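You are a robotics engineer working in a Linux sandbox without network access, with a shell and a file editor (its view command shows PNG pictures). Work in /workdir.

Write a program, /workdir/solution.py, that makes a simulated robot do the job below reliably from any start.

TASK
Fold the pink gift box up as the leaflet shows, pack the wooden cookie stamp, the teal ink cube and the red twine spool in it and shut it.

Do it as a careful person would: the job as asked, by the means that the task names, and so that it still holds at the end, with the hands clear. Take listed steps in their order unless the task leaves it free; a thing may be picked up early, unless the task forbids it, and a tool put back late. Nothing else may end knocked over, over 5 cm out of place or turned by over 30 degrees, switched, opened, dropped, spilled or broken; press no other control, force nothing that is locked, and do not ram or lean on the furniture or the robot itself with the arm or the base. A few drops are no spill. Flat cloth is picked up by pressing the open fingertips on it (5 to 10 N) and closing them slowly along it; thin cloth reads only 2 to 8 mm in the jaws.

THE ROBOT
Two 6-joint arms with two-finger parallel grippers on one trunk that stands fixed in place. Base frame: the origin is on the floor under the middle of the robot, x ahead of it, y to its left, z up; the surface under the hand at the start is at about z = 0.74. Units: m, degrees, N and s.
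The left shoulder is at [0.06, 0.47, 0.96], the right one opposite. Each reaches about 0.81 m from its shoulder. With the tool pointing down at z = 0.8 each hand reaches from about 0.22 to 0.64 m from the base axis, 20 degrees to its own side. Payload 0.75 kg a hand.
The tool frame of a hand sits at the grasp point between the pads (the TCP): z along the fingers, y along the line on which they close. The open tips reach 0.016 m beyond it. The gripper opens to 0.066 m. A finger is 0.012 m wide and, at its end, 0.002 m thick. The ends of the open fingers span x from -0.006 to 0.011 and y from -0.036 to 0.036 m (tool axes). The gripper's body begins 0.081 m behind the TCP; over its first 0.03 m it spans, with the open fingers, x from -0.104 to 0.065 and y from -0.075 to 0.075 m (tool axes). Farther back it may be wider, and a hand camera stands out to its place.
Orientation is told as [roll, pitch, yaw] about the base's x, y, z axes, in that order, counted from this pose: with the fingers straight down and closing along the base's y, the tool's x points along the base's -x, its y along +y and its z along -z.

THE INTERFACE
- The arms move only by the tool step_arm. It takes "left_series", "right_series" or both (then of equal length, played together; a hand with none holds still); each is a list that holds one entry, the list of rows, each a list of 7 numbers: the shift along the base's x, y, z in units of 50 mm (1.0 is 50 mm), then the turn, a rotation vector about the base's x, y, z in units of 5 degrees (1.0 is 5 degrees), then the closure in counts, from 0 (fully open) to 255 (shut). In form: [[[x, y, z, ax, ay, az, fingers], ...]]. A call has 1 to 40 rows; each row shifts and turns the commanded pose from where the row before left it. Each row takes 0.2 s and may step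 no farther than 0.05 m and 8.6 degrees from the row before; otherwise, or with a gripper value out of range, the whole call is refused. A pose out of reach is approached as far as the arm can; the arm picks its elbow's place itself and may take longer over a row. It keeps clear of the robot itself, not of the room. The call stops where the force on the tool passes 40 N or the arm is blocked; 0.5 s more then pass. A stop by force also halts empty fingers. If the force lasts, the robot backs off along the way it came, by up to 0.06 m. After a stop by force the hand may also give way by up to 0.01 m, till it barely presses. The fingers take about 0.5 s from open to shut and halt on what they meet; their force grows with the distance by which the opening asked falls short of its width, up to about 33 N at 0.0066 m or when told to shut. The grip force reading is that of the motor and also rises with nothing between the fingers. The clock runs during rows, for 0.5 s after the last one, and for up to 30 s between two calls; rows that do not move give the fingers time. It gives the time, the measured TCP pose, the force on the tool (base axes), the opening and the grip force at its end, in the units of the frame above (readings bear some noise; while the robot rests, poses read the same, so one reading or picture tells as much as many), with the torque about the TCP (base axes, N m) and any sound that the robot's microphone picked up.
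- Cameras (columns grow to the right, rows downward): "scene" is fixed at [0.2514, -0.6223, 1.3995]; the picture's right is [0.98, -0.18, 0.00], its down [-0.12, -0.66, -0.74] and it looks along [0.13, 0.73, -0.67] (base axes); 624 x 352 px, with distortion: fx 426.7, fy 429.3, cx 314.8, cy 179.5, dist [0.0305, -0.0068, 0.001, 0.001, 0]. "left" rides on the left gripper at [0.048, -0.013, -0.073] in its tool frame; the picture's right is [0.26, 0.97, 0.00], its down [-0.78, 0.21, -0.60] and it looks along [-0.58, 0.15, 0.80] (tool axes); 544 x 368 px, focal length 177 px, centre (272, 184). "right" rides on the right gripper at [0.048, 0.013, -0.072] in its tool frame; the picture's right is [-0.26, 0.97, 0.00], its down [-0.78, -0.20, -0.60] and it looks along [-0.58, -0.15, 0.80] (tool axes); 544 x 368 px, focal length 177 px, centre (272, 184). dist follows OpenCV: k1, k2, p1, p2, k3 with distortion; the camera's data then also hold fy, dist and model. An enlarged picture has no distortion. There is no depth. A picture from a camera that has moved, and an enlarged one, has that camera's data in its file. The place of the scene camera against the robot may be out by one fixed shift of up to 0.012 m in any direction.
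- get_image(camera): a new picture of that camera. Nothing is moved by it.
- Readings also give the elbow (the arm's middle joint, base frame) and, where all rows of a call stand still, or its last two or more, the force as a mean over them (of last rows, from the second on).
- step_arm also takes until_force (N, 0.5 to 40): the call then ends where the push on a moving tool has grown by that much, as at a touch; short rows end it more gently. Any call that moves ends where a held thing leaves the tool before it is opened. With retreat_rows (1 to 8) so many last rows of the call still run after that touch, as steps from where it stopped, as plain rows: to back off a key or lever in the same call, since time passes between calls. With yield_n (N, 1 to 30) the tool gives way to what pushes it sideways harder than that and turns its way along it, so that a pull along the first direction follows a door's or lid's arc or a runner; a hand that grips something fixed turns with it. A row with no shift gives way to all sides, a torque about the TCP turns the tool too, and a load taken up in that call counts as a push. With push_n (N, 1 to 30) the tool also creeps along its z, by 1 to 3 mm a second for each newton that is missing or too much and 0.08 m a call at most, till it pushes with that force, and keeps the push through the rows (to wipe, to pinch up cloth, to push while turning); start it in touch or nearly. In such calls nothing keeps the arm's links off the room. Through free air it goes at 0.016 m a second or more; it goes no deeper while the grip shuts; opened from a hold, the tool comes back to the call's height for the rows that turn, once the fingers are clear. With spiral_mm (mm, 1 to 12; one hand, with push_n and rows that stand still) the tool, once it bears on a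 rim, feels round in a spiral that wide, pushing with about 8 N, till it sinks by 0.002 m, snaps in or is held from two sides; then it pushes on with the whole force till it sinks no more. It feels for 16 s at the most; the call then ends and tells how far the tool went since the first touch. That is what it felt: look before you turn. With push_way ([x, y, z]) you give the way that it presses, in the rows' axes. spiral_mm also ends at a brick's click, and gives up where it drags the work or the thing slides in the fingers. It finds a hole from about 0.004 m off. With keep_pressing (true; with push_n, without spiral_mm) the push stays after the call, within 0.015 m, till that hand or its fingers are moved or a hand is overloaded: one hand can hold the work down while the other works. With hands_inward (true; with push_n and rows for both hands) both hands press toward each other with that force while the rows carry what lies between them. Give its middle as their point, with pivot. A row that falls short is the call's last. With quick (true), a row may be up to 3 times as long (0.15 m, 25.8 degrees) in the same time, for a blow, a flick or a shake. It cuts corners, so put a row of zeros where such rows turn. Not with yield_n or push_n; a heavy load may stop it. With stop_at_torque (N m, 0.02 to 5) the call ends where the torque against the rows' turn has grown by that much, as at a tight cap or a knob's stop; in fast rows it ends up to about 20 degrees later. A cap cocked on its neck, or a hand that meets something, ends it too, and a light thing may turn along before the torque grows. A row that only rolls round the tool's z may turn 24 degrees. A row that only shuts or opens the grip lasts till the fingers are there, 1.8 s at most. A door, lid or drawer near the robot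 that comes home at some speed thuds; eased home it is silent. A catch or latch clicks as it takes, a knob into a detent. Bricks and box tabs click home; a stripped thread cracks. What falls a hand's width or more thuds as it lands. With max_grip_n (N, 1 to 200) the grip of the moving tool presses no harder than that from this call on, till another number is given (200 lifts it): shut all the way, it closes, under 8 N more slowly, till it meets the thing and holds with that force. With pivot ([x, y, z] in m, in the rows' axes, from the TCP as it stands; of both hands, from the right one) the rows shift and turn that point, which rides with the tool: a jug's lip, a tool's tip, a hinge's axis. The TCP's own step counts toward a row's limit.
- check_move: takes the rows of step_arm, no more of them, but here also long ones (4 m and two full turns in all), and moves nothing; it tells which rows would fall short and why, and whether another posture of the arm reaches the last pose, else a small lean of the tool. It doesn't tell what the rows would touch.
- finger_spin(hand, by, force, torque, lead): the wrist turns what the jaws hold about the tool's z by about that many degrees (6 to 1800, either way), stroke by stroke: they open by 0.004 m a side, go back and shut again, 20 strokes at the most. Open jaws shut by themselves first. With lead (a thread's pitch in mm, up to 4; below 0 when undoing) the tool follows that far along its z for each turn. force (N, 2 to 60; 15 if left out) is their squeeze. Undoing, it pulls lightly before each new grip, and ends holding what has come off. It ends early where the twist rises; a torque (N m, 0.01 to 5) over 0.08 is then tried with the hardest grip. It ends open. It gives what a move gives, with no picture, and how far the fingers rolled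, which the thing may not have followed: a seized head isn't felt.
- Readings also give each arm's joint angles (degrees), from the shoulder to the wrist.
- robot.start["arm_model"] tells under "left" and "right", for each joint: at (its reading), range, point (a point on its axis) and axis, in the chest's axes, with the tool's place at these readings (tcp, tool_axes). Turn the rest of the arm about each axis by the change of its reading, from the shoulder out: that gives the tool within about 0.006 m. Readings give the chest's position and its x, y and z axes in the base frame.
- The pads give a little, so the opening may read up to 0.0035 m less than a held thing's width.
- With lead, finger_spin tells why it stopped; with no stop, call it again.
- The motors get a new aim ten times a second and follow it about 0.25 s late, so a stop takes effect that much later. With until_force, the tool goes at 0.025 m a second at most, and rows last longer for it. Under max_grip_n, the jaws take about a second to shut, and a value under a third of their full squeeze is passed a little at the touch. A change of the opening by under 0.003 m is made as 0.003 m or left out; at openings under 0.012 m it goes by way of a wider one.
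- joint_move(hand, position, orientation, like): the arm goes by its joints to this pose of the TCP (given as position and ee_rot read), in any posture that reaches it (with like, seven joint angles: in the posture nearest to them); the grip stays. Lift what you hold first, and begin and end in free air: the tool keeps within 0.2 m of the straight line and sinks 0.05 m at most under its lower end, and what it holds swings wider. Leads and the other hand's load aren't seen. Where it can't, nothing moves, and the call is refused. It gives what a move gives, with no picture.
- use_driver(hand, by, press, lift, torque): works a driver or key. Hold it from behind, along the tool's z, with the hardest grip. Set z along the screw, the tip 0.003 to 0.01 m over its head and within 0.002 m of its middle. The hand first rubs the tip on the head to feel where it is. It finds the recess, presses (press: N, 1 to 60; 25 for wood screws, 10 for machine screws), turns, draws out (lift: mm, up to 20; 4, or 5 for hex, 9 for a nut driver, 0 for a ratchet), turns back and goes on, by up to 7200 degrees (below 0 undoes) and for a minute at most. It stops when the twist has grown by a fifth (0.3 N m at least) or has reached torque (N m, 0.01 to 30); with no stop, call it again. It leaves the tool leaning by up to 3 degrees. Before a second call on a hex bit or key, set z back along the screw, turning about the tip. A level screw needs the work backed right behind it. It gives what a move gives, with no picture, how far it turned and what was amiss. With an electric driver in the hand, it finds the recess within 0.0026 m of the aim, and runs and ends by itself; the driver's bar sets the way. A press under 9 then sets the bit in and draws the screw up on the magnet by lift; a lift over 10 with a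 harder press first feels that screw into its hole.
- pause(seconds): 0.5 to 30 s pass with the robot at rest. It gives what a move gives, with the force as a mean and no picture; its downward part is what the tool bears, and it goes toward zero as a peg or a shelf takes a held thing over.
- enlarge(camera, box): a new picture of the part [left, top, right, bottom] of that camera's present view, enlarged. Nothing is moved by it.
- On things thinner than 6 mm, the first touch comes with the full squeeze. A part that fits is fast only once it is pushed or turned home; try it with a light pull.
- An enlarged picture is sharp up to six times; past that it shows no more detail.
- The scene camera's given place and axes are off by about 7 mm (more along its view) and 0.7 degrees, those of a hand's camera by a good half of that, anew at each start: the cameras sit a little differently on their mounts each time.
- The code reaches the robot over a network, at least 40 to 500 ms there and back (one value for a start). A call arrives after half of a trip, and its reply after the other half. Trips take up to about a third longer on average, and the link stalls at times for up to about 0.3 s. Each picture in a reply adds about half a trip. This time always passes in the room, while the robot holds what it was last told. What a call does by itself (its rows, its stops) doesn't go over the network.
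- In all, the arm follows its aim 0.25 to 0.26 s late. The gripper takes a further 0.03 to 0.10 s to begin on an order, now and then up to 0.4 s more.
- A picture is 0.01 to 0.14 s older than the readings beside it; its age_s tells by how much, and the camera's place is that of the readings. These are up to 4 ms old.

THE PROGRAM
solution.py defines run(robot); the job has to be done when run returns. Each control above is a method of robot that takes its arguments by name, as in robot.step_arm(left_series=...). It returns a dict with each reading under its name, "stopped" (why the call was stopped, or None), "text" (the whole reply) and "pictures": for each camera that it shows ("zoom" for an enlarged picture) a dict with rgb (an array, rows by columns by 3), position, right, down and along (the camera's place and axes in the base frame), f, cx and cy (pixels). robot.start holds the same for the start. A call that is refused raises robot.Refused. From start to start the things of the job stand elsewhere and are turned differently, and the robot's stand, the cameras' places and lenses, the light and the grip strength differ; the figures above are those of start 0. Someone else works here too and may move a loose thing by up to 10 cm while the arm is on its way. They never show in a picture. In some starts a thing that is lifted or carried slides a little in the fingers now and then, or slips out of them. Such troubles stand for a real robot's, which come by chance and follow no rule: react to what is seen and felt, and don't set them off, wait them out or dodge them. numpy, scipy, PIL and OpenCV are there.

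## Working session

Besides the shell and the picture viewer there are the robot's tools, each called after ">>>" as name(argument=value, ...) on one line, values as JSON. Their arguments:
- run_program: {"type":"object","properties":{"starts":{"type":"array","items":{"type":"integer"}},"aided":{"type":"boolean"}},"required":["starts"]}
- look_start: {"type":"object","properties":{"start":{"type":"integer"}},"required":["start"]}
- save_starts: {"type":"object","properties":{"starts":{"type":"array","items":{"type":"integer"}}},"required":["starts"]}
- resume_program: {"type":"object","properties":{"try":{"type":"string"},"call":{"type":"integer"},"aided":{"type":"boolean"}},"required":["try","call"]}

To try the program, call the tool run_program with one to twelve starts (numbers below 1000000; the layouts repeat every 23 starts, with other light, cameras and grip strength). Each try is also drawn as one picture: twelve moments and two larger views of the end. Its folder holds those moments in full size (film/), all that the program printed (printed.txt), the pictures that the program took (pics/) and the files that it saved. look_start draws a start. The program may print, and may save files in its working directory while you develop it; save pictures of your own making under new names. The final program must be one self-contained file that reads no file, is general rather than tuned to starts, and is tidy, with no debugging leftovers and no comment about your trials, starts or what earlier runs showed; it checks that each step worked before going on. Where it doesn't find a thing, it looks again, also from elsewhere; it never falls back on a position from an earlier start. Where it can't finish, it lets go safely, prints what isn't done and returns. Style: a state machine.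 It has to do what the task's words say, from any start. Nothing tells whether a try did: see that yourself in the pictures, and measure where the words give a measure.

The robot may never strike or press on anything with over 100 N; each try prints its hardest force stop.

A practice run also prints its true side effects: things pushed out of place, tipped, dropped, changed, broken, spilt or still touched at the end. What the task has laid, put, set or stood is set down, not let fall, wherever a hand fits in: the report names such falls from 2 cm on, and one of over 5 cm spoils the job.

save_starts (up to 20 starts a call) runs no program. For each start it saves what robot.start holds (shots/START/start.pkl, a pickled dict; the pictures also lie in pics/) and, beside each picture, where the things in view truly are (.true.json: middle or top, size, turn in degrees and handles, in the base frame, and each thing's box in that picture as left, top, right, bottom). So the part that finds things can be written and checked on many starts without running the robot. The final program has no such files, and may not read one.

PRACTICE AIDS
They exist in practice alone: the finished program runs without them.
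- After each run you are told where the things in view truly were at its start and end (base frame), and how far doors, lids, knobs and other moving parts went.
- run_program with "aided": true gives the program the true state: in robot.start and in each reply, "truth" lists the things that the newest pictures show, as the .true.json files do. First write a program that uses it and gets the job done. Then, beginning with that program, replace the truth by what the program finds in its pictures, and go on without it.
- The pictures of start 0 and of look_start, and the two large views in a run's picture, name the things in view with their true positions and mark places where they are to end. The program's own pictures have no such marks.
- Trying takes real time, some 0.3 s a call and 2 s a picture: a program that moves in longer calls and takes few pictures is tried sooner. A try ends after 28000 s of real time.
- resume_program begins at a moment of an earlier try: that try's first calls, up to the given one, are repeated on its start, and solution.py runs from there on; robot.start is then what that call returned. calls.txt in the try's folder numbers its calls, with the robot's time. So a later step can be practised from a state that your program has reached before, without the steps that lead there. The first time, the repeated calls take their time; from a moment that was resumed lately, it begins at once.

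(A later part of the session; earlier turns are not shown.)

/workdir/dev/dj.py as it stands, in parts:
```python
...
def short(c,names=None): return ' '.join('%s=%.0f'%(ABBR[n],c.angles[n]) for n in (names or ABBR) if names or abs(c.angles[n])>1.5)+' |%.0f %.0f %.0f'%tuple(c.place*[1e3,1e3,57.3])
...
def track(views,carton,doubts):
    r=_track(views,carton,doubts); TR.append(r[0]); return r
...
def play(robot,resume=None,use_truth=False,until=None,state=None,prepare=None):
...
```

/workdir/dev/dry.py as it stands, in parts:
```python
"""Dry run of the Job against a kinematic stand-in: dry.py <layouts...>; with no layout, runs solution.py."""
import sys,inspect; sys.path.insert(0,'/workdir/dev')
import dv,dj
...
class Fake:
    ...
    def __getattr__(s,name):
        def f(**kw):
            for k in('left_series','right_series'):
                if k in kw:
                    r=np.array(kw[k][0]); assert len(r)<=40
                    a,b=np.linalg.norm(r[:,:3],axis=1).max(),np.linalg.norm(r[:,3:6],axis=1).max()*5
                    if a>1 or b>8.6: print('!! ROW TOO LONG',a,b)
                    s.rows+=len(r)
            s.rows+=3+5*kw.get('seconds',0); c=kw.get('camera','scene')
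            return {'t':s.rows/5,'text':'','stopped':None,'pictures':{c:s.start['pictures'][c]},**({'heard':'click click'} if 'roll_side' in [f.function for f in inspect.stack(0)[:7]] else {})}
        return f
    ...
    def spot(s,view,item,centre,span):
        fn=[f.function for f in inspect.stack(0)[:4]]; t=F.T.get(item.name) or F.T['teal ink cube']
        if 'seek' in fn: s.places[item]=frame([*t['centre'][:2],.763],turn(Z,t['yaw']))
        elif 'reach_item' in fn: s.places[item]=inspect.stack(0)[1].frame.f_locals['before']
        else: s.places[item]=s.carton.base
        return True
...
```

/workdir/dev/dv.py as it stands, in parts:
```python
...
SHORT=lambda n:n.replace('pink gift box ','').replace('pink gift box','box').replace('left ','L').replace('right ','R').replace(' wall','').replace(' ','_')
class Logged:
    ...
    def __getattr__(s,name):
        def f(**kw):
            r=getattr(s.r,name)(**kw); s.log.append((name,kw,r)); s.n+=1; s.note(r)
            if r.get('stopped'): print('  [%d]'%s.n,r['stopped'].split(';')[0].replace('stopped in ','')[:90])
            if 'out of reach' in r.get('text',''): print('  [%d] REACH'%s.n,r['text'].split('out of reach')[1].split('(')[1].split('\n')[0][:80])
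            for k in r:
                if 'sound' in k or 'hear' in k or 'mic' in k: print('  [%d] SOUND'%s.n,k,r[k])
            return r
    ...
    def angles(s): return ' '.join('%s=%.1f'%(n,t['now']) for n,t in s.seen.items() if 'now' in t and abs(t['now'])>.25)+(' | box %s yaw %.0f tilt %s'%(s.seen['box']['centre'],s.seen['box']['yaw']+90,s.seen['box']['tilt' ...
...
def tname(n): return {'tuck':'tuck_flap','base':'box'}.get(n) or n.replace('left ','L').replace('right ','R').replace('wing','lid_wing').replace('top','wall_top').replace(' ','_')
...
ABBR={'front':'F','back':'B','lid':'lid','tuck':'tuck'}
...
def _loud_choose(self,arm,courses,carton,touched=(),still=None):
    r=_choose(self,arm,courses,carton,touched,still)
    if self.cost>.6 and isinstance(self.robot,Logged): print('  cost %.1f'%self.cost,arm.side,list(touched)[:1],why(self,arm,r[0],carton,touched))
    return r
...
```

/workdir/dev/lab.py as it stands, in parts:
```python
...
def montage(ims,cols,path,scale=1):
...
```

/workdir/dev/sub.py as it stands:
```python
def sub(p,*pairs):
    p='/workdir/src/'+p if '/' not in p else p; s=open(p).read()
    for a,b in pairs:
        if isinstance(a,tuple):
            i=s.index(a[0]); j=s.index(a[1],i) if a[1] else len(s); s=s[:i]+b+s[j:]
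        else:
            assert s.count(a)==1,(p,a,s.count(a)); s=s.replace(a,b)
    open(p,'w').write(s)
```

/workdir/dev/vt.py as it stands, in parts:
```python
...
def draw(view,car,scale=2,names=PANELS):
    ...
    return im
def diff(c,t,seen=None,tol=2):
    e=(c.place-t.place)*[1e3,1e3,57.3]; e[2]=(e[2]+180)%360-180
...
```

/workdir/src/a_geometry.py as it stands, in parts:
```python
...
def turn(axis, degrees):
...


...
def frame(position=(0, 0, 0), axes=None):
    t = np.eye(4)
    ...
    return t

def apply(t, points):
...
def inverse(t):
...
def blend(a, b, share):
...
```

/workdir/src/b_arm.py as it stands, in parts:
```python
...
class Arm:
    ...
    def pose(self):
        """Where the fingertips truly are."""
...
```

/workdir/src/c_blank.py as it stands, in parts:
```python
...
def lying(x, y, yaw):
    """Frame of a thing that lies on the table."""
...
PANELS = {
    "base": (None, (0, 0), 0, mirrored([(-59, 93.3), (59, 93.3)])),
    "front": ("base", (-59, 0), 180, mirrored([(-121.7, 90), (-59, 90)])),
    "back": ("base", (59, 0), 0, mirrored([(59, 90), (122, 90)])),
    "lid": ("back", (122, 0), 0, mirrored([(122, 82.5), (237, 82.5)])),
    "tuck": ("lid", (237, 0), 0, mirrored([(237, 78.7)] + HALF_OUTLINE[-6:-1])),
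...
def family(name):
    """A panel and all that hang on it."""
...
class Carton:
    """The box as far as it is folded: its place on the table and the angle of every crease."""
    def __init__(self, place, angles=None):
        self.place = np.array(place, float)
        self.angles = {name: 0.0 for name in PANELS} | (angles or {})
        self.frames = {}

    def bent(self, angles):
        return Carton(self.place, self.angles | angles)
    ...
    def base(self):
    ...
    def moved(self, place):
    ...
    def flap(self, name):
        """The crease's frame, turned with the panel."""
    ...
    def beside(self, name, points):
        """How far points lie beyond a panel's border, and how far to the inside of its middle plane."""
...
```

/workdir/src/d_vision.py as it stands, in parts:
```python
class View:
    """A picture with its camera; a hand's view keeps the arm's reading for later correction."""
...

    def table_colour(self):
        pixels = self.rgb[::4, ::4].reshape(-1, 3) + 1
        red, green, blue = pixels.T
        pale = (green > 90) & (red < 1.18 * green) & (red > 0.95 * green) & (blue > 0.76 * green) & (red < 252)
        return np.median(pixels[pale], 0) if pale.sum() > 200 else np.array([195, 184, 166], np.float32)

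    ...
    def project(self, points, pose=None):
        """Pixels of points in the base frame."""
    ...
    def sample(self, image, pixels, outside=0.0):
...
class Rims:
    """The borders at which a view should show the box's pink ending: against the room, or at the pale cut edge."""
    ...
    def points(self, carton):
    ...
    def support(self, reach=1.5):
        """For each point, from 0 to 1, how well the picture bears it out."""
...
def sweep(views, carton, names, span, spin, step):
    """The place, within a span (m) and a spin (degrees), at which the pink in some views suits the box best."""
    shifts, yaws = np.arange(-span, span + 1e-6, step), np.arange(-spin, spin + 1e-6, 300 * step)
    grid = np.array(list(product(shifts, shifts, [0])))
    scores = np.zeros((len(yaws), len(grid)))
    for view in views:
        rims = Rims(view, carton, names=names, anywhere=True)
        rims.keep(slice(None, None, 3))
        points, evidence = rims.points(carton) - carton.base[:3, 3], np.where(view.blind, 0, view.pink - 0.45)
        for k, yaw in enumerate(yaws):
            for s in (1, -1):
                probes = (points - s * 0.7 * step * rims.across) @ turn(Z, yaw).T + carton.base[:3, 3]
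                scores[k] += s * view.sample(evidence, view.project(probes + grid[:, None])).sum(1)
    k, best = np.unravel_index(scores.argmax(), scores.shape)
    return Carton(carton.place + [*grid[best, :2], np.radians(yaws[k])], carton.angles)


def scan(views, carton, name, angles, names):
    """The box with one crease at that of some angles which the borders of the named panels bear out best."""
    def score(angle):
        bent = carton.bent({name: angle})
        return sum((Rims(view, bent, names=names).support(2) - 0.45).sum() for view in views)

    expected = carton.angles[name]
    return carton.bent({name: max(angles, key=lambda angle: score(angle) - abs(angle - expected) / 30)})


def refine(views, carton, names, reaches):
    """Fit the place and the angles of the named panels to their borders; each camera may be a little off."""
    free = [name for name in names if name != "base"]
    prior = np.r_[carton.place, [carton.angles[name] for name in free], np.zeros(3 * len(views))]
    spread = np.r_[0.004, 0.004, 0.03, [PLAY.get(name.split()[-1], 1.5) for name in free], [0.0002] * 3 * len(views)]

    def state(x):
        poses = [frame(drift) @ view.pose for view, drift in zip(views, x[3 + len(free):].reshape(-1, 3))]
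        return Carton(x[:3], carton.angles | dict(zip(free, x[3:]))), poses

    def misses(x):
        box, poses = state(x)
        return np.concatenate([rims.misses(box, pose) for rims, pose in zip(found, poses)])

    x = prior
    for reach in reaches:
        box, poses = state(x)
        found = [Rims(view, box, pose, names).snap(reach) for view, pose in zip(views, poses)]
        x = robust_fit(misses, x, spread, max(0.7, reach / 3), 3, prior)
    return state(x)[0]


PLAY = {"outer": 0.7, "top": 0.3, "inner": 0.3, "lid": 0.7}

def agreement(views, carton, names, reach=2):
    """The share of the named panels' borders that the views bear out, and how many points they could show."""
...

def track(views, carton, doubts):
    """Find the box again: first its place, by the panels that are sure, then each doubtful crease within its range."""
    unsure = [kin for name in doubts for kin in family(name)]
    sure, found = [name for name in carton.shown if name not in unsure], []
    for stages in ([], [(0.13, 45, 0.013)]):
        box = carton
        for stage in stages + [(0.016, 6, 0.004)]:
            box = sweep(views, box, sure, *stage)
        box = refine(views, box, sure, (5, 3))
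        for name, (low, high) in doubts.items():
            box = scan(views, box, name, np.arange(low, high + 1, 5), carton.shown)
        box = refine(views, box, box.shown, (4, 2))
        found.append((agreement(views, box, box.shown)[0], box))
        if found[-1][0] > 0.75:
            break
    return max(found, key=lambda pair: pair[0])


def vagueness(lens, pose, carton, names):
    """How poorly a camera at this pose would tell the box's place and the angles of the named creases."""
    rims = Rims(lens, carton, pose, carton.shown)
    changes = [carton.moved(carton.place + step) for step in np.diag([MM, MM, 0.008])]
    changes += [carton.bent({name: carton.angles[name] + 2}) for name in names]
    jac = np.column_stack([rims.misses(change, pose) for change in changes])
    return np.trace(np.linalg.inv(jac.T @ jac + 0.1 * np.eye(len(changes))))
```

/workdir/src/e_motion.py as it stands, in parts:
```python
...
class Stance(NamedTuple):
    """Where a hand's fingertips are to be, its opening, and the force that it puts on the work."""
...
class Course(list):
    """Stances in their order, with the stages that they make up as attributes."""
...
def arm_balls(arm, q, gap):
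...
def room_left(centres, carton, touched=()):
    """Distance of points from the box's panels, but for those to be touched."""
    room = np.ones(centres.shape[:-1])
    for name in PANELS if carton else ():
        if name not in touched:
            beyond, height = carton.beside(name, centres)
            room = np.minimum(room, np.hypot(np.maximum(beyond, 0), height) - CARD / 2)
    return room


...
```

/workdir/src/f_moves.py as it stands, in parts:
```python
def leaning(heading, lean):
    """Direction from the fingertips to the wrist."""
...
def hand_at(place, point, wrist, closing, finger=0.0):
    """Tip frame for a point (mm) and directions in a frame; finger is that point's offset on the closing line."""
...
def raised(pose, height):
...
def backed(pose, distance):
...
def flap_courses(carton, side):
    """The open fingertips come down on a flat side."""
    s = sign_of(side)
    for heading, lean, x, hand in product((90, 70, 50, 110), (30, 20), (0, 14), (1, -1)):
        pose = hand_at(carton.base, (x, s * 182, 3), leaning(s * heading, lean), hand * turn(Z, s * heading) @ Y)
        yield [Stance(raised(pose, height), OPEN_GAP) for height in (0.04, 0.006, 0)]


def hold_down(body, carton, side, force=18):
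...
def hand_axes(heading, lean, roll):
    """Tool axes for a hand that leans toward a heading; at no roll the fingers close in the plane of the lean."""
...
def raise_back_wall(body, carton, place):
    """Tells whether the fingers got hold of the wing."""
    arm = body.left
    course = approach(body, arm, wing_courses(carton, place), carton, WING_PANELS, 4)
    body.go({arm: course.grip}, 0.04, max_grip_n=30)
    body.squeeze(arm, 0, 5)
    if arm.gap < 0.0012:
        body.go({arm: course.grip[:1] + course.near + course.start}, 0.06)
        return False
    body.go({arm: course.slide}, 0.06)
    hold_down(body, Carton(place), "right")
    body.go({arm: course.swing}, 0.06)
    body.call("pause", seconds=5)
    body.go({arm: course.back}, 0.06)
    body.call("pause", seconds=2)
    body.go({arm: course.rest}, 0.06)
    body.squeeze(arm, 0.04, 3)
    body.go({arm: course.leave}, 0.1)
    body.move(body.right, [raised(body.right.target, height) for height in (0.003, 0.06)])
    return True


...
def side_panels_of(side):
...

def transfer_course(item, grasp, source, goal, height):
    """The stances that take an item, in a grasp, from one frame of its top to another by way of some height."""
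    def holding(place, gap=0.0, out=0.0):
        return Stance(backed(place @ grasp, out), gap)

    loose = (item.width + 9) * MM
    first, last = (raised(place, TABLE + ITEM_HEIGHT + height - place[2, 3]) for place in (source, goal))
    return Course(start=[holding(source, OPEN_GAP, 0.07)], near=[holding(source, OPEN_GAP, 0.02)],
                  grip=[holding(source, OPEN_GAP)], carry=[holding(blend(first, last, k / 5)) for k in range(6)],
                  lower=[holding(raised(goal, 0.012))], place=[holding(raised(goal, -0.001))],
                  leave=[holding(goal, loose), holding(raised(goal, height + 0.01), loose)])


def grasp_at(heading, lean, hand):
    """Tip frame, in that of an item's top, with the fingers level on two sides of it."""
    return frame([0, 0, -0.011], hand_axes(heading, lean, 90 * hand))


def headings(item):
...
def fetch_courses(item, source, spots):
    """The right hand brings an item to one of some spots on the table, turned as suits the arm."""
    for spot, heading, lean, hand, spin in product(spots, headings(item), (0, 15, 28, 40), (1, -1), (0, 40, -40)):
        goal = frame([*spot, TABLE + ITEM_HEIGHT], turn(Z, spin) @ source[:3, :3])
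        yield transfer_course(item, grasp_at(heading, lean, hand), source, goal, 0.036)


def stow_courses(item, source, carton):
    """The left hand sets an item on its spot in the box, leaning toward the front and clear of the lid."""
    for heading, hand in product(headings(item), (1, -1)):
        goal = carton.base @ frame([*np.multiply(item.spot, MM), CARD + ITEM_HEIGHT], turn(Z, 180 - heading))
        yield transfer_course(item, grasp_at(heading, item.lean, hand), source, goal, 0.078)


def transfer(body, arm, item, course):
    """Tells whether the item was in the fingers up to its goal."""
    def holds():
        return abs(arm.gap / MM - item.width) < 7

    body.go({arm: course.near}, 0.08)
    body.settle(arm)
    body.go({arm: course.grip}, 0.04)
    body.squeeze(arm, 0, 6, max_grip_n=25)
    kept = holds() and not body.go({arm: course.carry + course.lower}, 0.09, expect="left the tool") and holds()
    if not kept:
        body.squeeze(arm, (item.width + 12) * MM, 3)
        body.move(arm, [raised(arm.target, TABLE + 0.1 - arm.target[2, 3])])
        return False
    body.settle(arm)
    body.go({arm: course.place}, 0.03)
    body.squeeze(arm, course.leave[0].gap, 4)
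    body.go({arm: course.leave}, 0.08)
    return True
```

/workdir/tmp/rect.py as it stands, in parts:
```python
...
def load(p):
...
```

```bash
cd /workdir && sed -i "s/inspect.stack(0)\[:7\]\] else/inspect.stack(0)[:12]] else/" dev/dry.py && python3 - <<'E'
import sys; sys.path.insert(0,'/workdir/dev')
from sub import sub
sub('/workdir/dev/dv.py',("if self.cost>.6 and isinstance(self.robot,Logged):","if self.cost>.9 and isinstance(self.robot,Logged) and sys._getframe(1).f_code.co_name=='travel':"))
E
python3 dev/dry.py 16 2>&1 | grep -v '^     ' | cut -c1-170 | tail -n +13
```

```text
[189 355s] fold_back_ear
[203 391s] fold_front_ear
[211 418s] curl_side
[223 446s] roll_side
  [224] SOUND heard click click
  [225] SOUND heard click click
  [226] SOUND heard click click
  [227] SOUND heard click click
  [228] SOUND heard click click
  [229] SOUND heard click click
  [230] SOUND heard click click
  [231] SOUND heard click click
  [232] SOUND heard click click
  [233] SOUND heard click click
  [234] SOUND heard click click
  [235] SOUND heard click click
  [236] SOUND heard click click
  [237] SOUND heard click click
  [238] SOUND heard click click
  [239] SOUND heard click click
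  [240] SOUND heard click click
  [241] SOUND heard click click
  [242] SOUND heard click click
  [243] SOUND heard click click
  [244] SOUND heard click click
  [245] SOUND heard click click
  [246] SOUND heard click click
  [247] SOUND heard click click
  [248] SOUND heard click click
  [249] SOUND heard click click
  [250] SOUND heard click click
[250 490s] fold_back_ear
[282 552s] fold_front_ear
  cost 0.9 left ['right front ear'] post 0.04 (d0.53 pitch50 slack23) right back ear/fing32@10:1 front/fing64@8:4
[290 573s] curl_side
[302 602s] roll_side
  [303] SOUND heard click click
  [304] SOUND heard click click
  [305] SOUND heard click click
  [306] SOUND heard click click
  [307] SOUND heard click click
  [308] SOUND heard click click
  [309] SOUND heard click click
  [310] SOUND heard click click
  [311] SOUND heard click click
  [312] SOUND heard click click
  [313] SOUND heard click click
  [314] SOUND heard click click
  [315] SOUND heard click click
  [316] SOUND heard click click
  [317] SOUND heard click click
  [318] SOUND heard click click
  [319] SOUND heard click click
  [320] SOUND heard click click
[320 635s] fetch_item
[336 663s] stow_item
  cost 3.4 left [] post 0.18 (d0.55 pitch68 slack17) left wing/fing64@5:-8 tuck/cam@7:-2 lid/rail@5:4
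  cost 3.4 left [] post 0.18 (d0.55 pitch68 slack17) left wing/fing64@5:-8 tuck/cam@7:-2 lid/rail@5:4
[353 690s] fetch_item
[369 719s] stow_item
  cost 5.6 left [] post 1.20 (d0.60 pitch65 slack7) tuck/cam@6:-11 left wing/fing46@5:-10 lid/fing46@6:0
  cost 5.6 left [] post 1.20 (d0.60 pitch65 slack7) tuck/cam@6:-11 left wing/fing46@5:-10 lid/fing46@6:0
[386 747s] fetch_item
[402 774s] stow_item
  cost 3.8 left [] post 0.17 (d0.55 pitch50 slack19) tuck/cam@6:-9 left wing/fing64@5:-3 lid/cam@6:-1
  cost 3.8 left [] post 0.17 (d0.55 pitch50 slack19) tuck/cam@6:-9 left wing/fing64@5:-3 lid/cam@6:-1
[419 801s] crease_tuck
[452 851s] fold_right_wing
[466 880s] fold_left_wing
[479 903s] shut_lid
[502 944s] check_lid
The box is packed and shut.
[506 952s] end, real 25s
```

```bash
cd /workdir && python3 - <<'E'
import sys; sys.path.insert(0,'/workdir/dev')
from sub import sub
sub('f_moves.py',(('def transfer_course','def grasp_at'),'''def transfer_course(item, grasp, places, height):
    """The stances that take an item, in a grasp, through some frames of its top; it is carried at a height."""
    def holding(place, gap=0.0, out=0.0):
        return Stance(backed(place @ grasp, out), gap)

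    source, goal, loose = places[0], places[-1], (item.width + 9) * MM
    way = [raised(place, TABLE + ITEM_HEIGHT + height - place[2, 3]) for place in places]
    way[1:] = [blend(old, new, share) for old, new in zip(way, way[1:]) for share in (1 / 3, 2 / 3, 1)]
    return Course(start=[holding(source, OPEN_GAP, 0.07)], near=[holding(source, OPEN_GAP, 0.02)],
                  grip=[holding(source, OPEN_GAP)], carry=[holding(place) for place in way],
                  lower=[holding(raised(goal, 0.012))], place=[holding(raised(goal, -0.001))],
                  leave=[holding(goal, loose), holding(raised(goal, height + 0.01), loose)])


'''),
("grasp_at(heading, lean, hand), source, goal, 0.036)","grasp_at(heading, lean, hand), [source, goal], 0.036)"),
(('    for heading, hand in product(headings(item), (1, -1)):','def transfer(body'),'''    side = np.sign(apply(inverse(carton.base), source[:3, 3])[1])
    for heading, hand, wide in product(headings(item), (1, -1), (100, 150)):
        def at(x, y):
            return carton.base @ frame([x * MM, y * MM, CARD + ITEM_HEIGHT], turn(Z, 180 - heading))

        places = [source, at(item.spot[0] - 50, side * wide), at(item.spot[0] - 15, item.spot[1]), at(*item.spot)]
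        yield transfer_course(item, grasp_at(heading, item.lean, hand), places, 0.078)


'''))
sub('/workdir/dev/dv.py',("if 'sound' in k or 'hear' in k or 'mic' in k: print","if k=='heard' and type(s.r).__name__!='Fake': print"))
E
(for k in 16 17 2 8 5 9; do python3 dev/dry.py $k 2>&1 | grep -E 'cost|==|Not done|: |rror|end,' | grep -v ' ear' | uniq | cut -c1-150; done)
```

```text
== layout 16
[506 956s] end, real 24s
== layout 17
  cost 2.4 left [] post 0.19 (d0.55 pitch36 slack23) left wing/d405@1:-5 lid/d405@0:-2 tuck/d405@0:4
[507 983s] end, real 25s
== layout 2
[464 930s] end, real 22s
== layout 8
[508 994s] end, real 24s
== layout 5
[507 954s] end, real 25s
== layout 9
  cost 1.4 left [] post 1.32 (d0.60 pitch68 slack6) left inner/fing64@15:8 left top/fing64@15:8 base/fing10@14:10
[511 989s] end, real 22s
```

```bash
cd /workdir && cat > solution.py <<'E'
import sys; sys.path.insert(0,'/workdir/dev')
from dj import *
def run(robot): play(robot,use_truth=True)
E
```

```text
(no output)
```

>>> run_program(starts=[1], aided=true)

```text
start 1: the program ran to its end; ended at 983 s after 501 calls; force stops 0; side effects: none; picture: runs/066_start1/film.png
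truly, at the start (base frame, m): pink gift box middle [0.297, 0.128, 0.741], turned -98.0 degrees; wooden cookie stamp middle [0.381, -0.301, 0.753], turned 43.0 degrees; pink gift box inside top [0.301, 0.127, 0.743], turned -98.0 degrees; teal ink cube middle [0.329, -0.246, 0.753], turned 43.0 degrees; red twine spool middle [0.278, -0.192, 0.753], turned 43.0 degrees; narrow kit tray middle [0.329, -0.246, 0.745], turned 43.0 degrees; pink gift box right inner wall middle [0.27, -0.065, 0.741], turned to 0.0 degrees (shut 90.0, open 0.0); pink gift box right outer wall middle [0.28, 0.004, 0.741], turned to -0.0 degrees (shut 90.0, open 0.0); pink gift box right wall top middle [0.275, -0.031, 0.741], turned to 0.0 degrees (shut 90.0, open 0.0); pink gift box right back ear middle [0.37, 0.0, 0.741], turned to 0.0 degrees (shut 90.0, open 0.0); pink gift box right front ear middle [0.193, 0.025, 0.741], turned to -0.0 degrees (shut 90.0, open 0.0); pink gift box back wall middle [0.387, 0.115, 0.741], turned to -0.0 degrees (shut 90.0, open 0.0); pink gift box front wall middle [0.208, 0.14, 0.741], turned to 0.0 degrees (shut 90.0, open 0.0); pink gift box right lid wing middle [0.461, -0.002, 0.741], turned to 0.0 degrees (shut 90.0, open 0.0); pink gift box lid middle [0.475, 0.103, 0.741], turned to -0.0 degrees (shut 90.0, open 0.0); pink gift box left outer wall middle [0.315, 0.251, 0.741], turned to -0.0 degrees (shut 90.0, open 0.0)
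truly, at the end (base frame, m): pink gift box middle [0.371, 0.233, 0.741], turned 82.0 degrees; wooden cookie stamp middle [0.381, -0.301, 0.753], turned 43.0 degrees; pink gift box inside top [0.367, 0.234, 0.743], turned 82.0 degrees; teal ink cube middle [0.329, -0.246, 0.753], turned 43.0 degrees; red twine spool middle [0.278, -0.192, 0.753], turned 43.0 degrees; pink gift box right lid wing middle [0.335, 0.344, 0.863], turned to 20.7 degrees (shut 90.0, open 0.0); pink gift box tuck flap middle [0.31, 0.242, 0.947], turned to 0.1 degrees (shut 90.0, open 0.0); pink gift box lid middle [0.312, 0.242, 0.862], turned to -0.3 degrees (shut 90.0, open 0.0); pink gift box right inner wall middle [0.398, 0.412, 0.79], turned to -9.9 degrees (shut 90.0, open 0.0); pink gift box right wall top middle [0.393, 0.381, 0.777], turned to 0.1 degrees (shut 90.0, open 0.0); pink gift box right back ear middle [0.352, 0.327, 0.772], turned to 89.7 degrees (shut 90.0, open 0.0); pink gift box right outer wall middle [0.389, 0.352, 0.758], turned to 32.0 degrees (shut 90.0, open 0.0); narrow kit tray middle [0.329, -0.246, 0.745], turned 43.0 degrees; pink gift box right front ear middle [0.419, 0.321, 0.772], turned to 82.4 degrees (shut 90.0, open 0.0); pink gift box back wall middle [0.313, 0.242, 0.773], turned to 89.4 degrees (shut 90.0, open 0.0); pink gift box left lid wing middle [0.296, 0.138, 0.863], turned to 0.7 degrees (shut 90.0, open 0.0)
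truly, parts that move: pink gift box right inner wall turns from 90 (shut) to 0 (open) degrees: 0 at the start, -26.9 to 3.8 on the way, -9.9 at the end; pink gift box right outer wall turns from 90 (shut) to 0 (open) degrees: -0 at the start, -0.3 to 87.4 on the way, 32 at the end; pink gift box right wall top turns from 90 (shut) to 0 (open) degrees: 0 at the start, -13.2 to 4.3 on the way, 0.1 at the end; pink gift box right back ear turns from 90 (shut) to 0 (open) degrees: 0 at the start, -1.2 to 156.3 on the way, 89.7 at the end; pink gift box right front ear turns from 90 (shut) to 0 (open) degrees: -0 at the start, -46.3 to 141.6 on the way, 82.4 at the end; pink gift box back wall turns from 90 (shut) to 0 (open) degrees: -0 at the start, -0 to 90.8 on the way, 89.4 at the end; pink gift box front wall turns from 90 (shut) to 0 (open) degrees: 0 at the start, 0 to 152.9 on the way, 88.6 at the end; pink gift box right lid wing turns from 90 (shut) to 0 (open) degrees: 0 at the start, -20.3 to 31.8 on the way, 20.7 at the end
.93 [ 274. -193.] err 0 -2 yaw 35 tilt0
[70 132s] lay_out
     B=-0 |281 259 -4  ~ 1.00 err -0.2 -1.1 0.2  chk 0.96/275
[83 0s] lay_out
[83 0s] crease_wing
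  [95] row 4 (left hand): the held thing left the tool
     Lw=15 |278 253 -8  ~ 1.00 err 0.1 -0.7 0.0  chk 0.99/82
[104 0s] raise_back
     B=75 Lw=-3 Rw=21 |290 238 -4  ~ 0.89 err -0.3 -0.8 -0.0 Rw21:-18 chk 0.89/196
[131 0s] crease_front
     B=75 Rbe=-4 |357 241 -62  ~ 0.96 err -1.9 -0.6 -0.2  chk 0.93/98
     F=8 B=73 |360 233 -64  ~ 0.94 err -1.0 -0.2 -0.0  chk 0.99/85
[164 0s] crease_front
     F=17 B=71 |364 226 -64  ~ 0.94 err -1.4 0.2 -0.0  chk 0.98/79
[180 0s] erect_front
     B=71 Rw=9 |362 227 -63  ~ 0.92 err -1.5 -0.2 -0.2 Rw9:+9 chk 0.94/176
     F=63 lid=3 |361 230 -63  ~ 0.92 err -0.3 -0.7 0.1 tuck0:+5
[204 0s] set_front
     F=91 B=68 Lfe=-23 Rfe=-23 |361 230 -64  ~ 0.99 err -0.1 -0.9 0.1 
[220 440s] fold_back_ear
     B=85 |361 250 -32  ~ 0.92 err 3.7 -4.0 -0.9 F91:-4 B85:+4 lid4:-4
     Lbe=89 |359 250 -31  ~ 0.93 err -0.5 -2.4 0.0 
[237 0s] fold_front_ear
     F=86 Lfe=80 |359 250 -31  ~ 0.94 err -0.8 -1.7 -0.0 
[245 0s] curl_side
     F=84 Lo=50 Lt=22 Li=1 Rbe=-1 |358 251 -31  ~ 0.95 err -1.7 -2.7 0.2 
[260 0s] roll_side
     B=88 |353 242 -62  ~ 0.85 err -1.4 -0.9 -0.0 
  [277] SOUND heard click, click
     F=88 Lfe=90 Lo=89 Lt=81 Li=95 |355 243 -63  ~ 0.82 err -1.5 -0.2 0.2 Lt81:+4
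     Li=99 Rfe=-20 Rw=15 |355 242 -63  ~ 0.97 err -0.8 -0.9 0.1 Li99:-4
[294 0s] fold_back_ear
     B=88 Rfe=-23 |365 221 -188  ~ 0.97 err -0.3 -1.0 -0.2 tuck0:+3 chk 0.98/359
     B=90 |363 223 -188  ~ 0.99 err -0.5 -1.4 -0.2  chk 0.98/328
     lid=0 Rbe=89 Ro=3 |365 223 -188  ~ 0.93 err -0.4 -2.3 0.0 
[333 0s] fold_front_ear
     Rfe=81 |365 223 -188  ~ 0.89 err -1.6 -1.4 -0.8 
[344 0s] curl_side
     F=84 Lw=3 Ro=80 Rt=60 Ri=-10 Rw=21 |367 224 -187 tilt2 ~ 0.77 err -0.8 -5.3 -1.9 Lw3:-4 Ri-10:+40
[357 0s] roll_side
     F=89 Ro=90 Rt=50 Ri=45 |368 225 -187 tilt4 ~ 0.78 err -3.2 -0.2 -1.5 F89:-5
[381 0s] roll_side
     Ro=90 Rt=35 Ri=45 |368 226 -186 tilt5 ~ 0.67 0.77 err -0.7 -1.6 -2.6 F90:-4 tuck0:+3
[407 0s] roll_side
     Ro=94 Rt=15 Ri=45 |368 227 -186 tilt6 ~ 0.75 0.79 err 0.7 -1.1 -1.6 
[433 0s] roll_side
     Ro=90 Rt=45 Ri=45 |368 227 -186 tilt6 ~ 0.72 0.75 0.59 err 7.3 -0.1 -3.0 F89:+3 B90:-4
[463 0s] roll_side
     Rfe=78 Ro=90 Rt=35 Ri=45 |368 226 -186 tilt6 ~ 0.73 0.76 err 0.6 -0.5 -2.0 F88:-3
[491 0s] roll_side
Not done: the step roll_side and those after it.
[501 982s] end, real 1819s
```

```bash
cd /workdir && head -16 runs/066_start1/printed.txt | cut -c1-150; cat > dev/hist.py <<'E'
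"""hist.py run first last names...: true angles and both hands' forces per call"""
import sys; sys.path.insert(0,'/workdir/dev')
from dv import *
d=glob.glob('/workdir/runs/%03d_*'%int(sys.argv[1]))[0]; log=pickle.load(open(d+'/log.pkl','rb')); S,_=pickle.load(open(d+'/states.pkl','rb')); n0=min(S)-1
INV={v:k for k,v in ABBR.items()}
for n in range(int(sys.argv[2]),int(sys.argv[3])+1):
    name,kw,r=log[n-n0]; T={SHORT(t['name']):t for t in r.get('truth',[])}
    if name=='get_image' or name=='pause' and kw['seconds']<1: continue
    b=T.get('box'); side=[k[0].upper()+str(len(kw[k][0])) for k in kw if k.endswith('series')]
    print(n,*(side or [name[:5]]),' '.join('%s=%.0f'%(a,T[tname(INV[a])]['now']) for a in sys.argv[4:] if tname(INV[a]) in T),
      '|%.0f %.0f %.0f t%d'%(*np.multiply(b['centre'][:2],1e3),b['yaw']+90,b['tilt']) if b else '',*['%s%s g%.0f'%(s[0].upper(),np.round(r[s+'_ft_force']).astype(int),r[s+'_finger_gap']*1e3) for s in SIDES if s+'_ft_force' in r])
E
python3 dev/hist.py 66 108 124 B lid Lw Rw
cat > tmp/q1.py <<'E'
import sys; sys.path.insert(0,'/workdir/dev')
from dv import *
S,_=pickle.load(open('/workdir/runs/066_start1/states.pkl','rb')); arms,T=pickle.loads(S[117]); a=arms['right']; P=np.array([.295,.24,np.radians(-3)])
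print(apply(inverse(lying(*P)),a.pose[:3,3])*1e3,a.pose[:3,:3].T)
C=arm_balls(a,a.q+a.offset,.066)
for b in range(60,150,12):
    r=room_left(C,Carton(P,{'back':b}),side_panels_of('right')[:3])-ARM_RADII; print(b,r.min().round(3),r.argmin(),end=' | ')
E
python3 tmp/q1.py
```

```text
[0 0s] find_box
[6 0s] calibrate
  calib 14 misfit 0.23 [[-0.5, -0.2, 0.3, 1.4, 1.6, -0.4], [-0.3, -0.3, 0.3, 1.2, 1.2, 1.9]]
  gauge [-4.74  0.38]
[58 0s] find_items
     cube 1.16 [ 324. -246.] err -1 -0 yaw -1 tilt0
     spool 0.04 [ 362. -284.] err 88 -92 yaw -43 tilt0
     stamp 1.37 [ 377. -303.] err -1 -2 yaw -4 tilt0
     spool 0.17 [ 392. -282.] err 118 -90 yaw 44 tilt0
     spool 0.93 [ 274. -193.] err 0 -2 yaw 35 tilt0
[70 132s] lay_out
     B=-0 |281 259 -4  ~ 1.00 err -0.2 -1.1 0.2  chk 0.96/275
[83 0s] lay_out
[83 0s] crease_wing
  [95] row 4 (left hand): the held thing left the tool
     Lw=15 |278 253 -8  ~ 1.00 err 0.1 -0.7 0.0  chk 0.99/82
108 L4 B=-0 lid=0 Lw=15 Rw=0 |283 253 -8 t0 L[-4  0  3] g30 R[-2 -2 -1] g66
109 L2 B=-0 lid=0 Lw=15 Rw=0 |283 253 -8 t0 L[ 1  2 -4] g30 R[-2 -2 -1] g66
110 L2 B=-0 lid=0 Lw=15 Rw=0 |283 253 -8 t0 L[ 1  1 -4] g30 R[-2 -2 -1] g66
111 L5 B=-0 lid=0 Lw=43 Rw=0 |283 252 -8 t0 L[ 8  0 -4] g2 R[-1 -1  0] g66
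112 L5 B=-0 lid=0 Lw=43 Rw=0 |282 252 -8 t0 L[ 8  1 -4] g2 R[ 0 -1 -1] g66
113 L4 B=-0 lid=0 Lw=43 Rw=0 |297 239 -4 t0 L[ 8  1 -3] g2 R[-1  0  0] g66
114 R14 B=-0 lid=0 Lw=44 |297 239 -4 t0 L[ 6  0 -4] g2 R[-4 -9  2] g66
115 joint B=-0 lid=0 Lw=44 |297 239 -4 t0 L[ 6  0 -3] g2 R[-1  1  1] g66
116 R1 B=-0 lid=0 Lw=44 |297 239 -4 t0 L[ 5  0 -3] g2 R[0 0 0] g66
117 R2 B=-0 lid=0 Lw=44 |297 239 -4 t0 L[ 6 -1 -3] g2 R[1 2 4] g66
118 R2 B=-0 lid=0 Lw=44 |297 239 -4 t0 L[ 6  0 -4] g2 R[-2 -1  3] g66
119 R3 B=-0 lid=-0 Lw=44 |297 239 -4 t0 L[ 6  0 -4] g2 R[ 3  6 13] g66
120 L30 Lw=2 Rw=-20 |294 238 -3 t0 L[ 2  5 10] g2 R[ 2  3 17] g66
121 pause Lw=2 Rw=-20 |294 238 -3 t0 L[ 2  6 10] g2 R[ 0  3 17] g66
122 L15 lid=2 Lw=-19 Rw=21 |295 238 -4 t0 L[-8 -1  3] g2 R[ 1  3 18] g66
123 pause lid=2 Lw=-19 Rw=21 |295 238 -4 t0 L[-7  0  3] g2 R[ 1  3 17] g66
124 L3 lid=2 Lw=-3 Rw=21 |295 238 -4 t0 L[ 5  3 -6] g2 R[ 0  2 17] g66
[  -2.77 -180.99   10.33] [[-0.36 -0.87 -0.34]
 [-0.92  0.38 -0.  ]
 [ 0.13  0.32 -0.94]]
60 0.036 0 | 72 0.036 0 | 84 0.035 46 | 96 0.004 46 | 108 -0.009 48 | 120 0.006 52 | 132 0.03 40 | 144 0.02 24 | 
```

```bash
cd /workdir && cat > dev/ot.py <<'E'
"""Offline replays of the observations of runs."""
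import sys; sys.path.insert(0,'/workdir/dev')
from dj import *
from vt import draw
def observations(run):
    d=glob.glob('/workdir/runs/%03d_*'%run)[0]; S,_=pickle.load(open(d+'/states.pkl','rb')); log=pickle.load(open(d+'/log.pkl','rb')); n0=min(S)-1
    for o in pickle.load(open(d+'/obs.pkl','rb')):
        o['views']=[View(log[n-n0][2]['pictures'][c],pickle.loads(S[n])[0][c]) for n in range(o['n0']+1,o['n']+1) if log[n-n0][0]=='get_image' for c in [log[n-n0][1]['camera']]]
        ch=o['changes'] or {}; c=Carton(*o['before']).bent({n:a[0] for n,a in ch.items()}); o['expected']=c if o['place'] is None else c.moved(o['place'])
        o['doubts']={n:a[1:] for n,a in ch.items() if a[1:]}; o['true']=o['truth'] and Carton(*o['truth'])
        if o['views']: yield o
if __name__=='__main__':
    ims=[]; want=[int(x) for x in sys.argv[2:]]
    for k,o in enumerate(observations(int(sys.argv[1]))):
        if want and k not in want: continue
        sh,c=dv.track(o['views'],o['expected'],o['doubts'])
        print(k,o['n'],len(o['views']),'%.2f'%sh,short(c,list(o['doubts']) or ['back']),'err',o['true'] and diff(c,o['true'],o['seen'],3))
        if want: ims+=[draw(v,c,2,c.shown) for v in o['views'][:1]]
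    if want: montage(ims,2,'/workdir/tmp/a.png',.72)
E
python3 dev/ot.py 66 9 12 20 21
```

```text
9 226 1 0.92 B=90 |364 246 -33 err 3.7 -4.0 -0.9 F91:-4 B85:+4 lid4:-4
12 260 1 0.95 Lo=50 Lt=21 Li=1 |357 248 -31 err -1.7 -2.7 0.2 
20 357 1 0.77 Ro=80 Rt=60 Ri=30 |366 219 -189 err -0.8 -5.3 -1.9 Lw3:-4 Ri-10:+40
21 381 1 0.78 Ro=90 Rt=50 Ri=45 |365 225 -188 err -3.2 -0.2 -1.5 F89:-5
```

View /workdir/tmp/a.png

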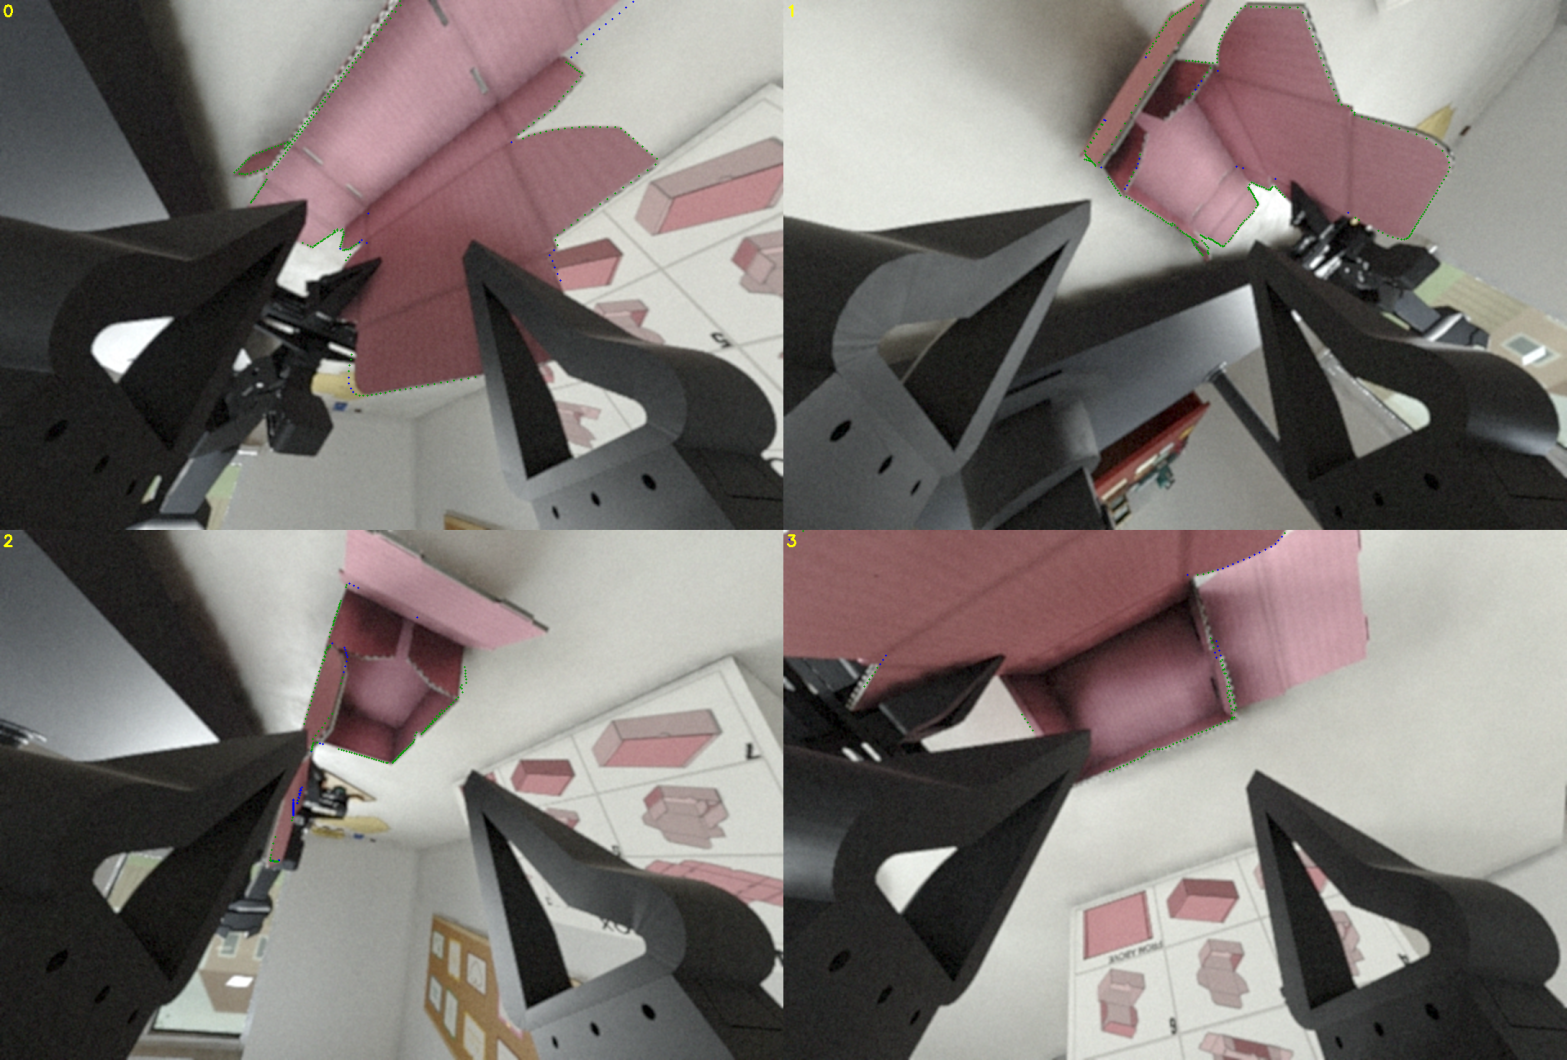

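```bash
cd /workdir
python3 - <<'E'
import sys; sys.path.insert(0,'/workdir/dev')
from sub import sub
sub('d_vision.py',(('def scan(','def refine('),'''def silhouette(view, carton):
    mask = np.zeros(view.pink.shape, np.uint8)
    for name, panel in PANELS.items():
        corners = apply(carton.panel(name), np.c_[panel[3], np.zeros(len(panel[3]))] * MM)
        if ((corners - view.pose[:3, 3]) @ view.pose[:3, 2]).min() > 0.01:
            cv2.fillConvexPoly(mask, np.round(view.project(corners) * 4).astype(np.int32), 1, shift=2)
    return mask


def scan(views, carton, name, angles):
    """The box with one crease at that of some angles which the views bear out best, by its borders and its area."""
    def score(angle):
        bent = carton.bent({name: angle})
        return sum((Rims(view, bent, names=carton.shown).support(2) - 0.45).sum()
                   + (silhouette(view, bent) * view.evidence).sum() / 40 for view in views)

    expected = carton.angles[name]
    return carton.bent({name: max(angles, key=lambda angle: score(angle) - abs(angle - expected) / 30)})


'''),
("        points, evidence = rims.points(carton) - carton.base[:3, 3], np.where(view.blind, 0, view.pink - 0.45)","        points = rims.points(carton) - carton.base[:3, 3]"),
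("view.sample(evidence,","view.sample(view.evidence,"),
("\n    def table_colour(self):","        self.evidence = np.where(self.blind, 0, self.pink - 0.45)\n\n    def table_colour(self):"),
('PLAY = {"outer": 0.7, "top": 0.3, "inner": 0.3, "lid": 0.7}','PLAY = {"outer": 1.0, "top": 0.3, "inner": 0.3, "lid": 1.5, "back": 3, "front": 2.5, "wing": 4, "tuck": 1.0}'),
(('def track(','def vagueness('),'''def unexplained(views, carton):
    """The share of the pink around the box that its silhouette does not cover."""
    inside = outside = 1
    for view in views:
        pink, mask = (view.evidence > 0.15).astype(np.uint8), silhouette(view, carton)
        patches = cv2.connectedComponents(cv2.erode(pink, np.ones((3, 3))))[1]
        joined = np.isin(patches, patches[mask > 0]) & (patches > 0)
        inside, outside = inside + joined.sum(), outside + (joined > cv2.dilate(mask, np.ones((7, 7)))).sum()
    return outside / inside


def track(views, carton, doubts):
    """Find the box again: first its place, by the panels that are sure, then each doubtful crease within its range.
    Gives how well the views bear it out, and the box."""
    unsure = [kin for name in doubts for kin in family(name)]
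    sure, found = [name for name in carton.shown if name not in unsure], []
    for stages in ([], [(0.13, 45, 0.013)]):
        box = carton
        for stage in stages + [(0.016, 6, 0.004)]:
            box = sweep(views, box, sure, *stage)
        box = refine(views, box, sure, (8, 5, 3))
        for name in list(doubts) * min(len(doubts), 2):
            box = scan(views, box, name, np.arange(doubts[name][0], doubts[name][1] + 1, 5))
        box = refine(views, box, box.shown, (5, 3, 2))
        found.append((agreement(views, box, box.shown)[0] - 2 * unexplained(views, box), box))
        if found[-1][0] > 0.7:
            break
    return max(found, key=lambda pair: pair[0])


'''))
sub('c_blank.py',("        self.frames = {}\n","        self.frames = {}\n        self.coming = []                       # later shapes that the arms are to leave room for\n"))
sub('e_motion.py',('''    for name in PANELS if carton else ():
        if name not in touched:
            beyond, height = carton.beside(name, centres)''','''    for shape, name in product([carton, *carton.coming] if carton else (), PANELS):
        if name not in touched:
            beyond, height = shape.beside(name, centres)'''))
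sub('f_moves.py',('''    hold_down(body, Carton(place), "right")''','''    blank = Carton(place)
    blank.coming = [blank.bent({"back": angle}) for angle in range(70, 151, 10)]
    hold_down(body, blank, "right")'''),
("product((90, 70, 50, 110), (30, 20), (0, 14), (1, -1)):\n        pose = hand_at(carton.base, (x, s * 182, 3), leaning(s * heading, lean), hand * turn(Z, s * heading) @ Y)",
 "product((90, 70, 50, 110), (30, 20), (0, 14), (90, 270, 60, 240, 120, 300)):\n        pose = carton.base @ frame([x * MM, s * 0.182, CARD], hand_axes(s * heading, lean, roll))"),
("for heading, lean, x, hand in product((90, 70, 50, 110)","for heading, lean, x, roll in product((90, 70, 50, 110)"))
E
cat > dev/bench.py <<'E'
"""bench.py runs...: tracker errors (mm at panel centres, mean bias of the run removed)"""
import sys; sys.path.insert(0,'/workdir/dev')
from ot import *
for run in map(int,sys.argv[1:]):
    rows=[]; t0=time.time()
    for k,o in enumerate(observations(run)):
        if not o['true']: continue
        sh,c=dv.track(o['views'],o['expected'],o['doubts']); N=[n for n in c.shown if tname(n) in o['seen']]
        E=np.array([apply(c.panel(n),np.r_[CENTRES[n],0]*MM)-apply(o['true'].panel(n),np.r_[CENTRES[n],0]*MM) for n in N])*1e3
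        rows.append((k,sh,c,o,E))
    bias=np.median([r[4].mean(0) for r in rows],0); worst=[np.linalg.norm(r[4]-bias,axis=1).max() for r in rows]
    print(run,'bias',bias,'median worst %.1f'%np.median(worst),'%.1fs each'%((time.time()-t0)/len(rows)))
    for (k,sh,c,o,E),w in zip(rows,worst):
        if w>3.5 or sh<.7: print('  ',k,'%.2f %.0fmm'%(sh,w),short(c,list(o['doubts']) or ['back']).split('|')[0],'err',diff(c,o['true'],o['seen'],3))
E
python3 dev/bench.py 66
```

```text
66 bias [-0.85 -1.06 -0.04] median worst 3.3 1.6s each
   3 0.93 4mm B=73  err -1.9 -0.4 -0.3 
   4 0.93 4mm F=8 B=70  err -1.1 -0.3 0.1 Lw-3:-5
   6 0.90 4mm B=68  err -1.5 -0.1 -0.2 
   7 0.88 4mm F=63  err -0.3 -0.6 0.1 Lw-3:-4
   8 0.99 5mm F=91 Lfe=-23 Rfe=-23  err -0.0 -0.9 0.1 Lw-3:-3
   12 0.94 4mm Lo=50 Lt=21 Li=1  err -1.7 -2.7 0.2 
   14 0.52 10mm B=90  err -2.2 -0.6 0.1 Lt81:+4
   20 0.68 88mm Ro=29 Rt=25 Ri=-0  err -3.3 -8.7 -1.6 Lo90:+5 Ri-10:+10
   21 0.60 5mm Ro=30 Rt=10 Ri=-0  err 1.3 0.4 -1.8 B90:-4 lid-0:+4 Lw3:+5 Rw21:-6
   22 0.73 7mm Ro=42 Rt=10 Ri=-0  err -2.0 -2.0 -2.5 F90:-5 Rw21:+4
   23 0.60 5mm Ro=43 Rt=10 Ri=0  err -0.2 -3.2 -1.5 F89:-4 Rw21:-13
   24 0.46 8mm Ro=30 Rt=10 Ri=-0  err 7.1 -1.8 -2.9 B90:-5 lid0:+4 Lw2:+5 Rw21:-11
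   25 0.68 7mm Ro=42 Rt=10 Ri=-0  err -0.2 -2.5 -1.4 F88:-4 Rw21:+8
```

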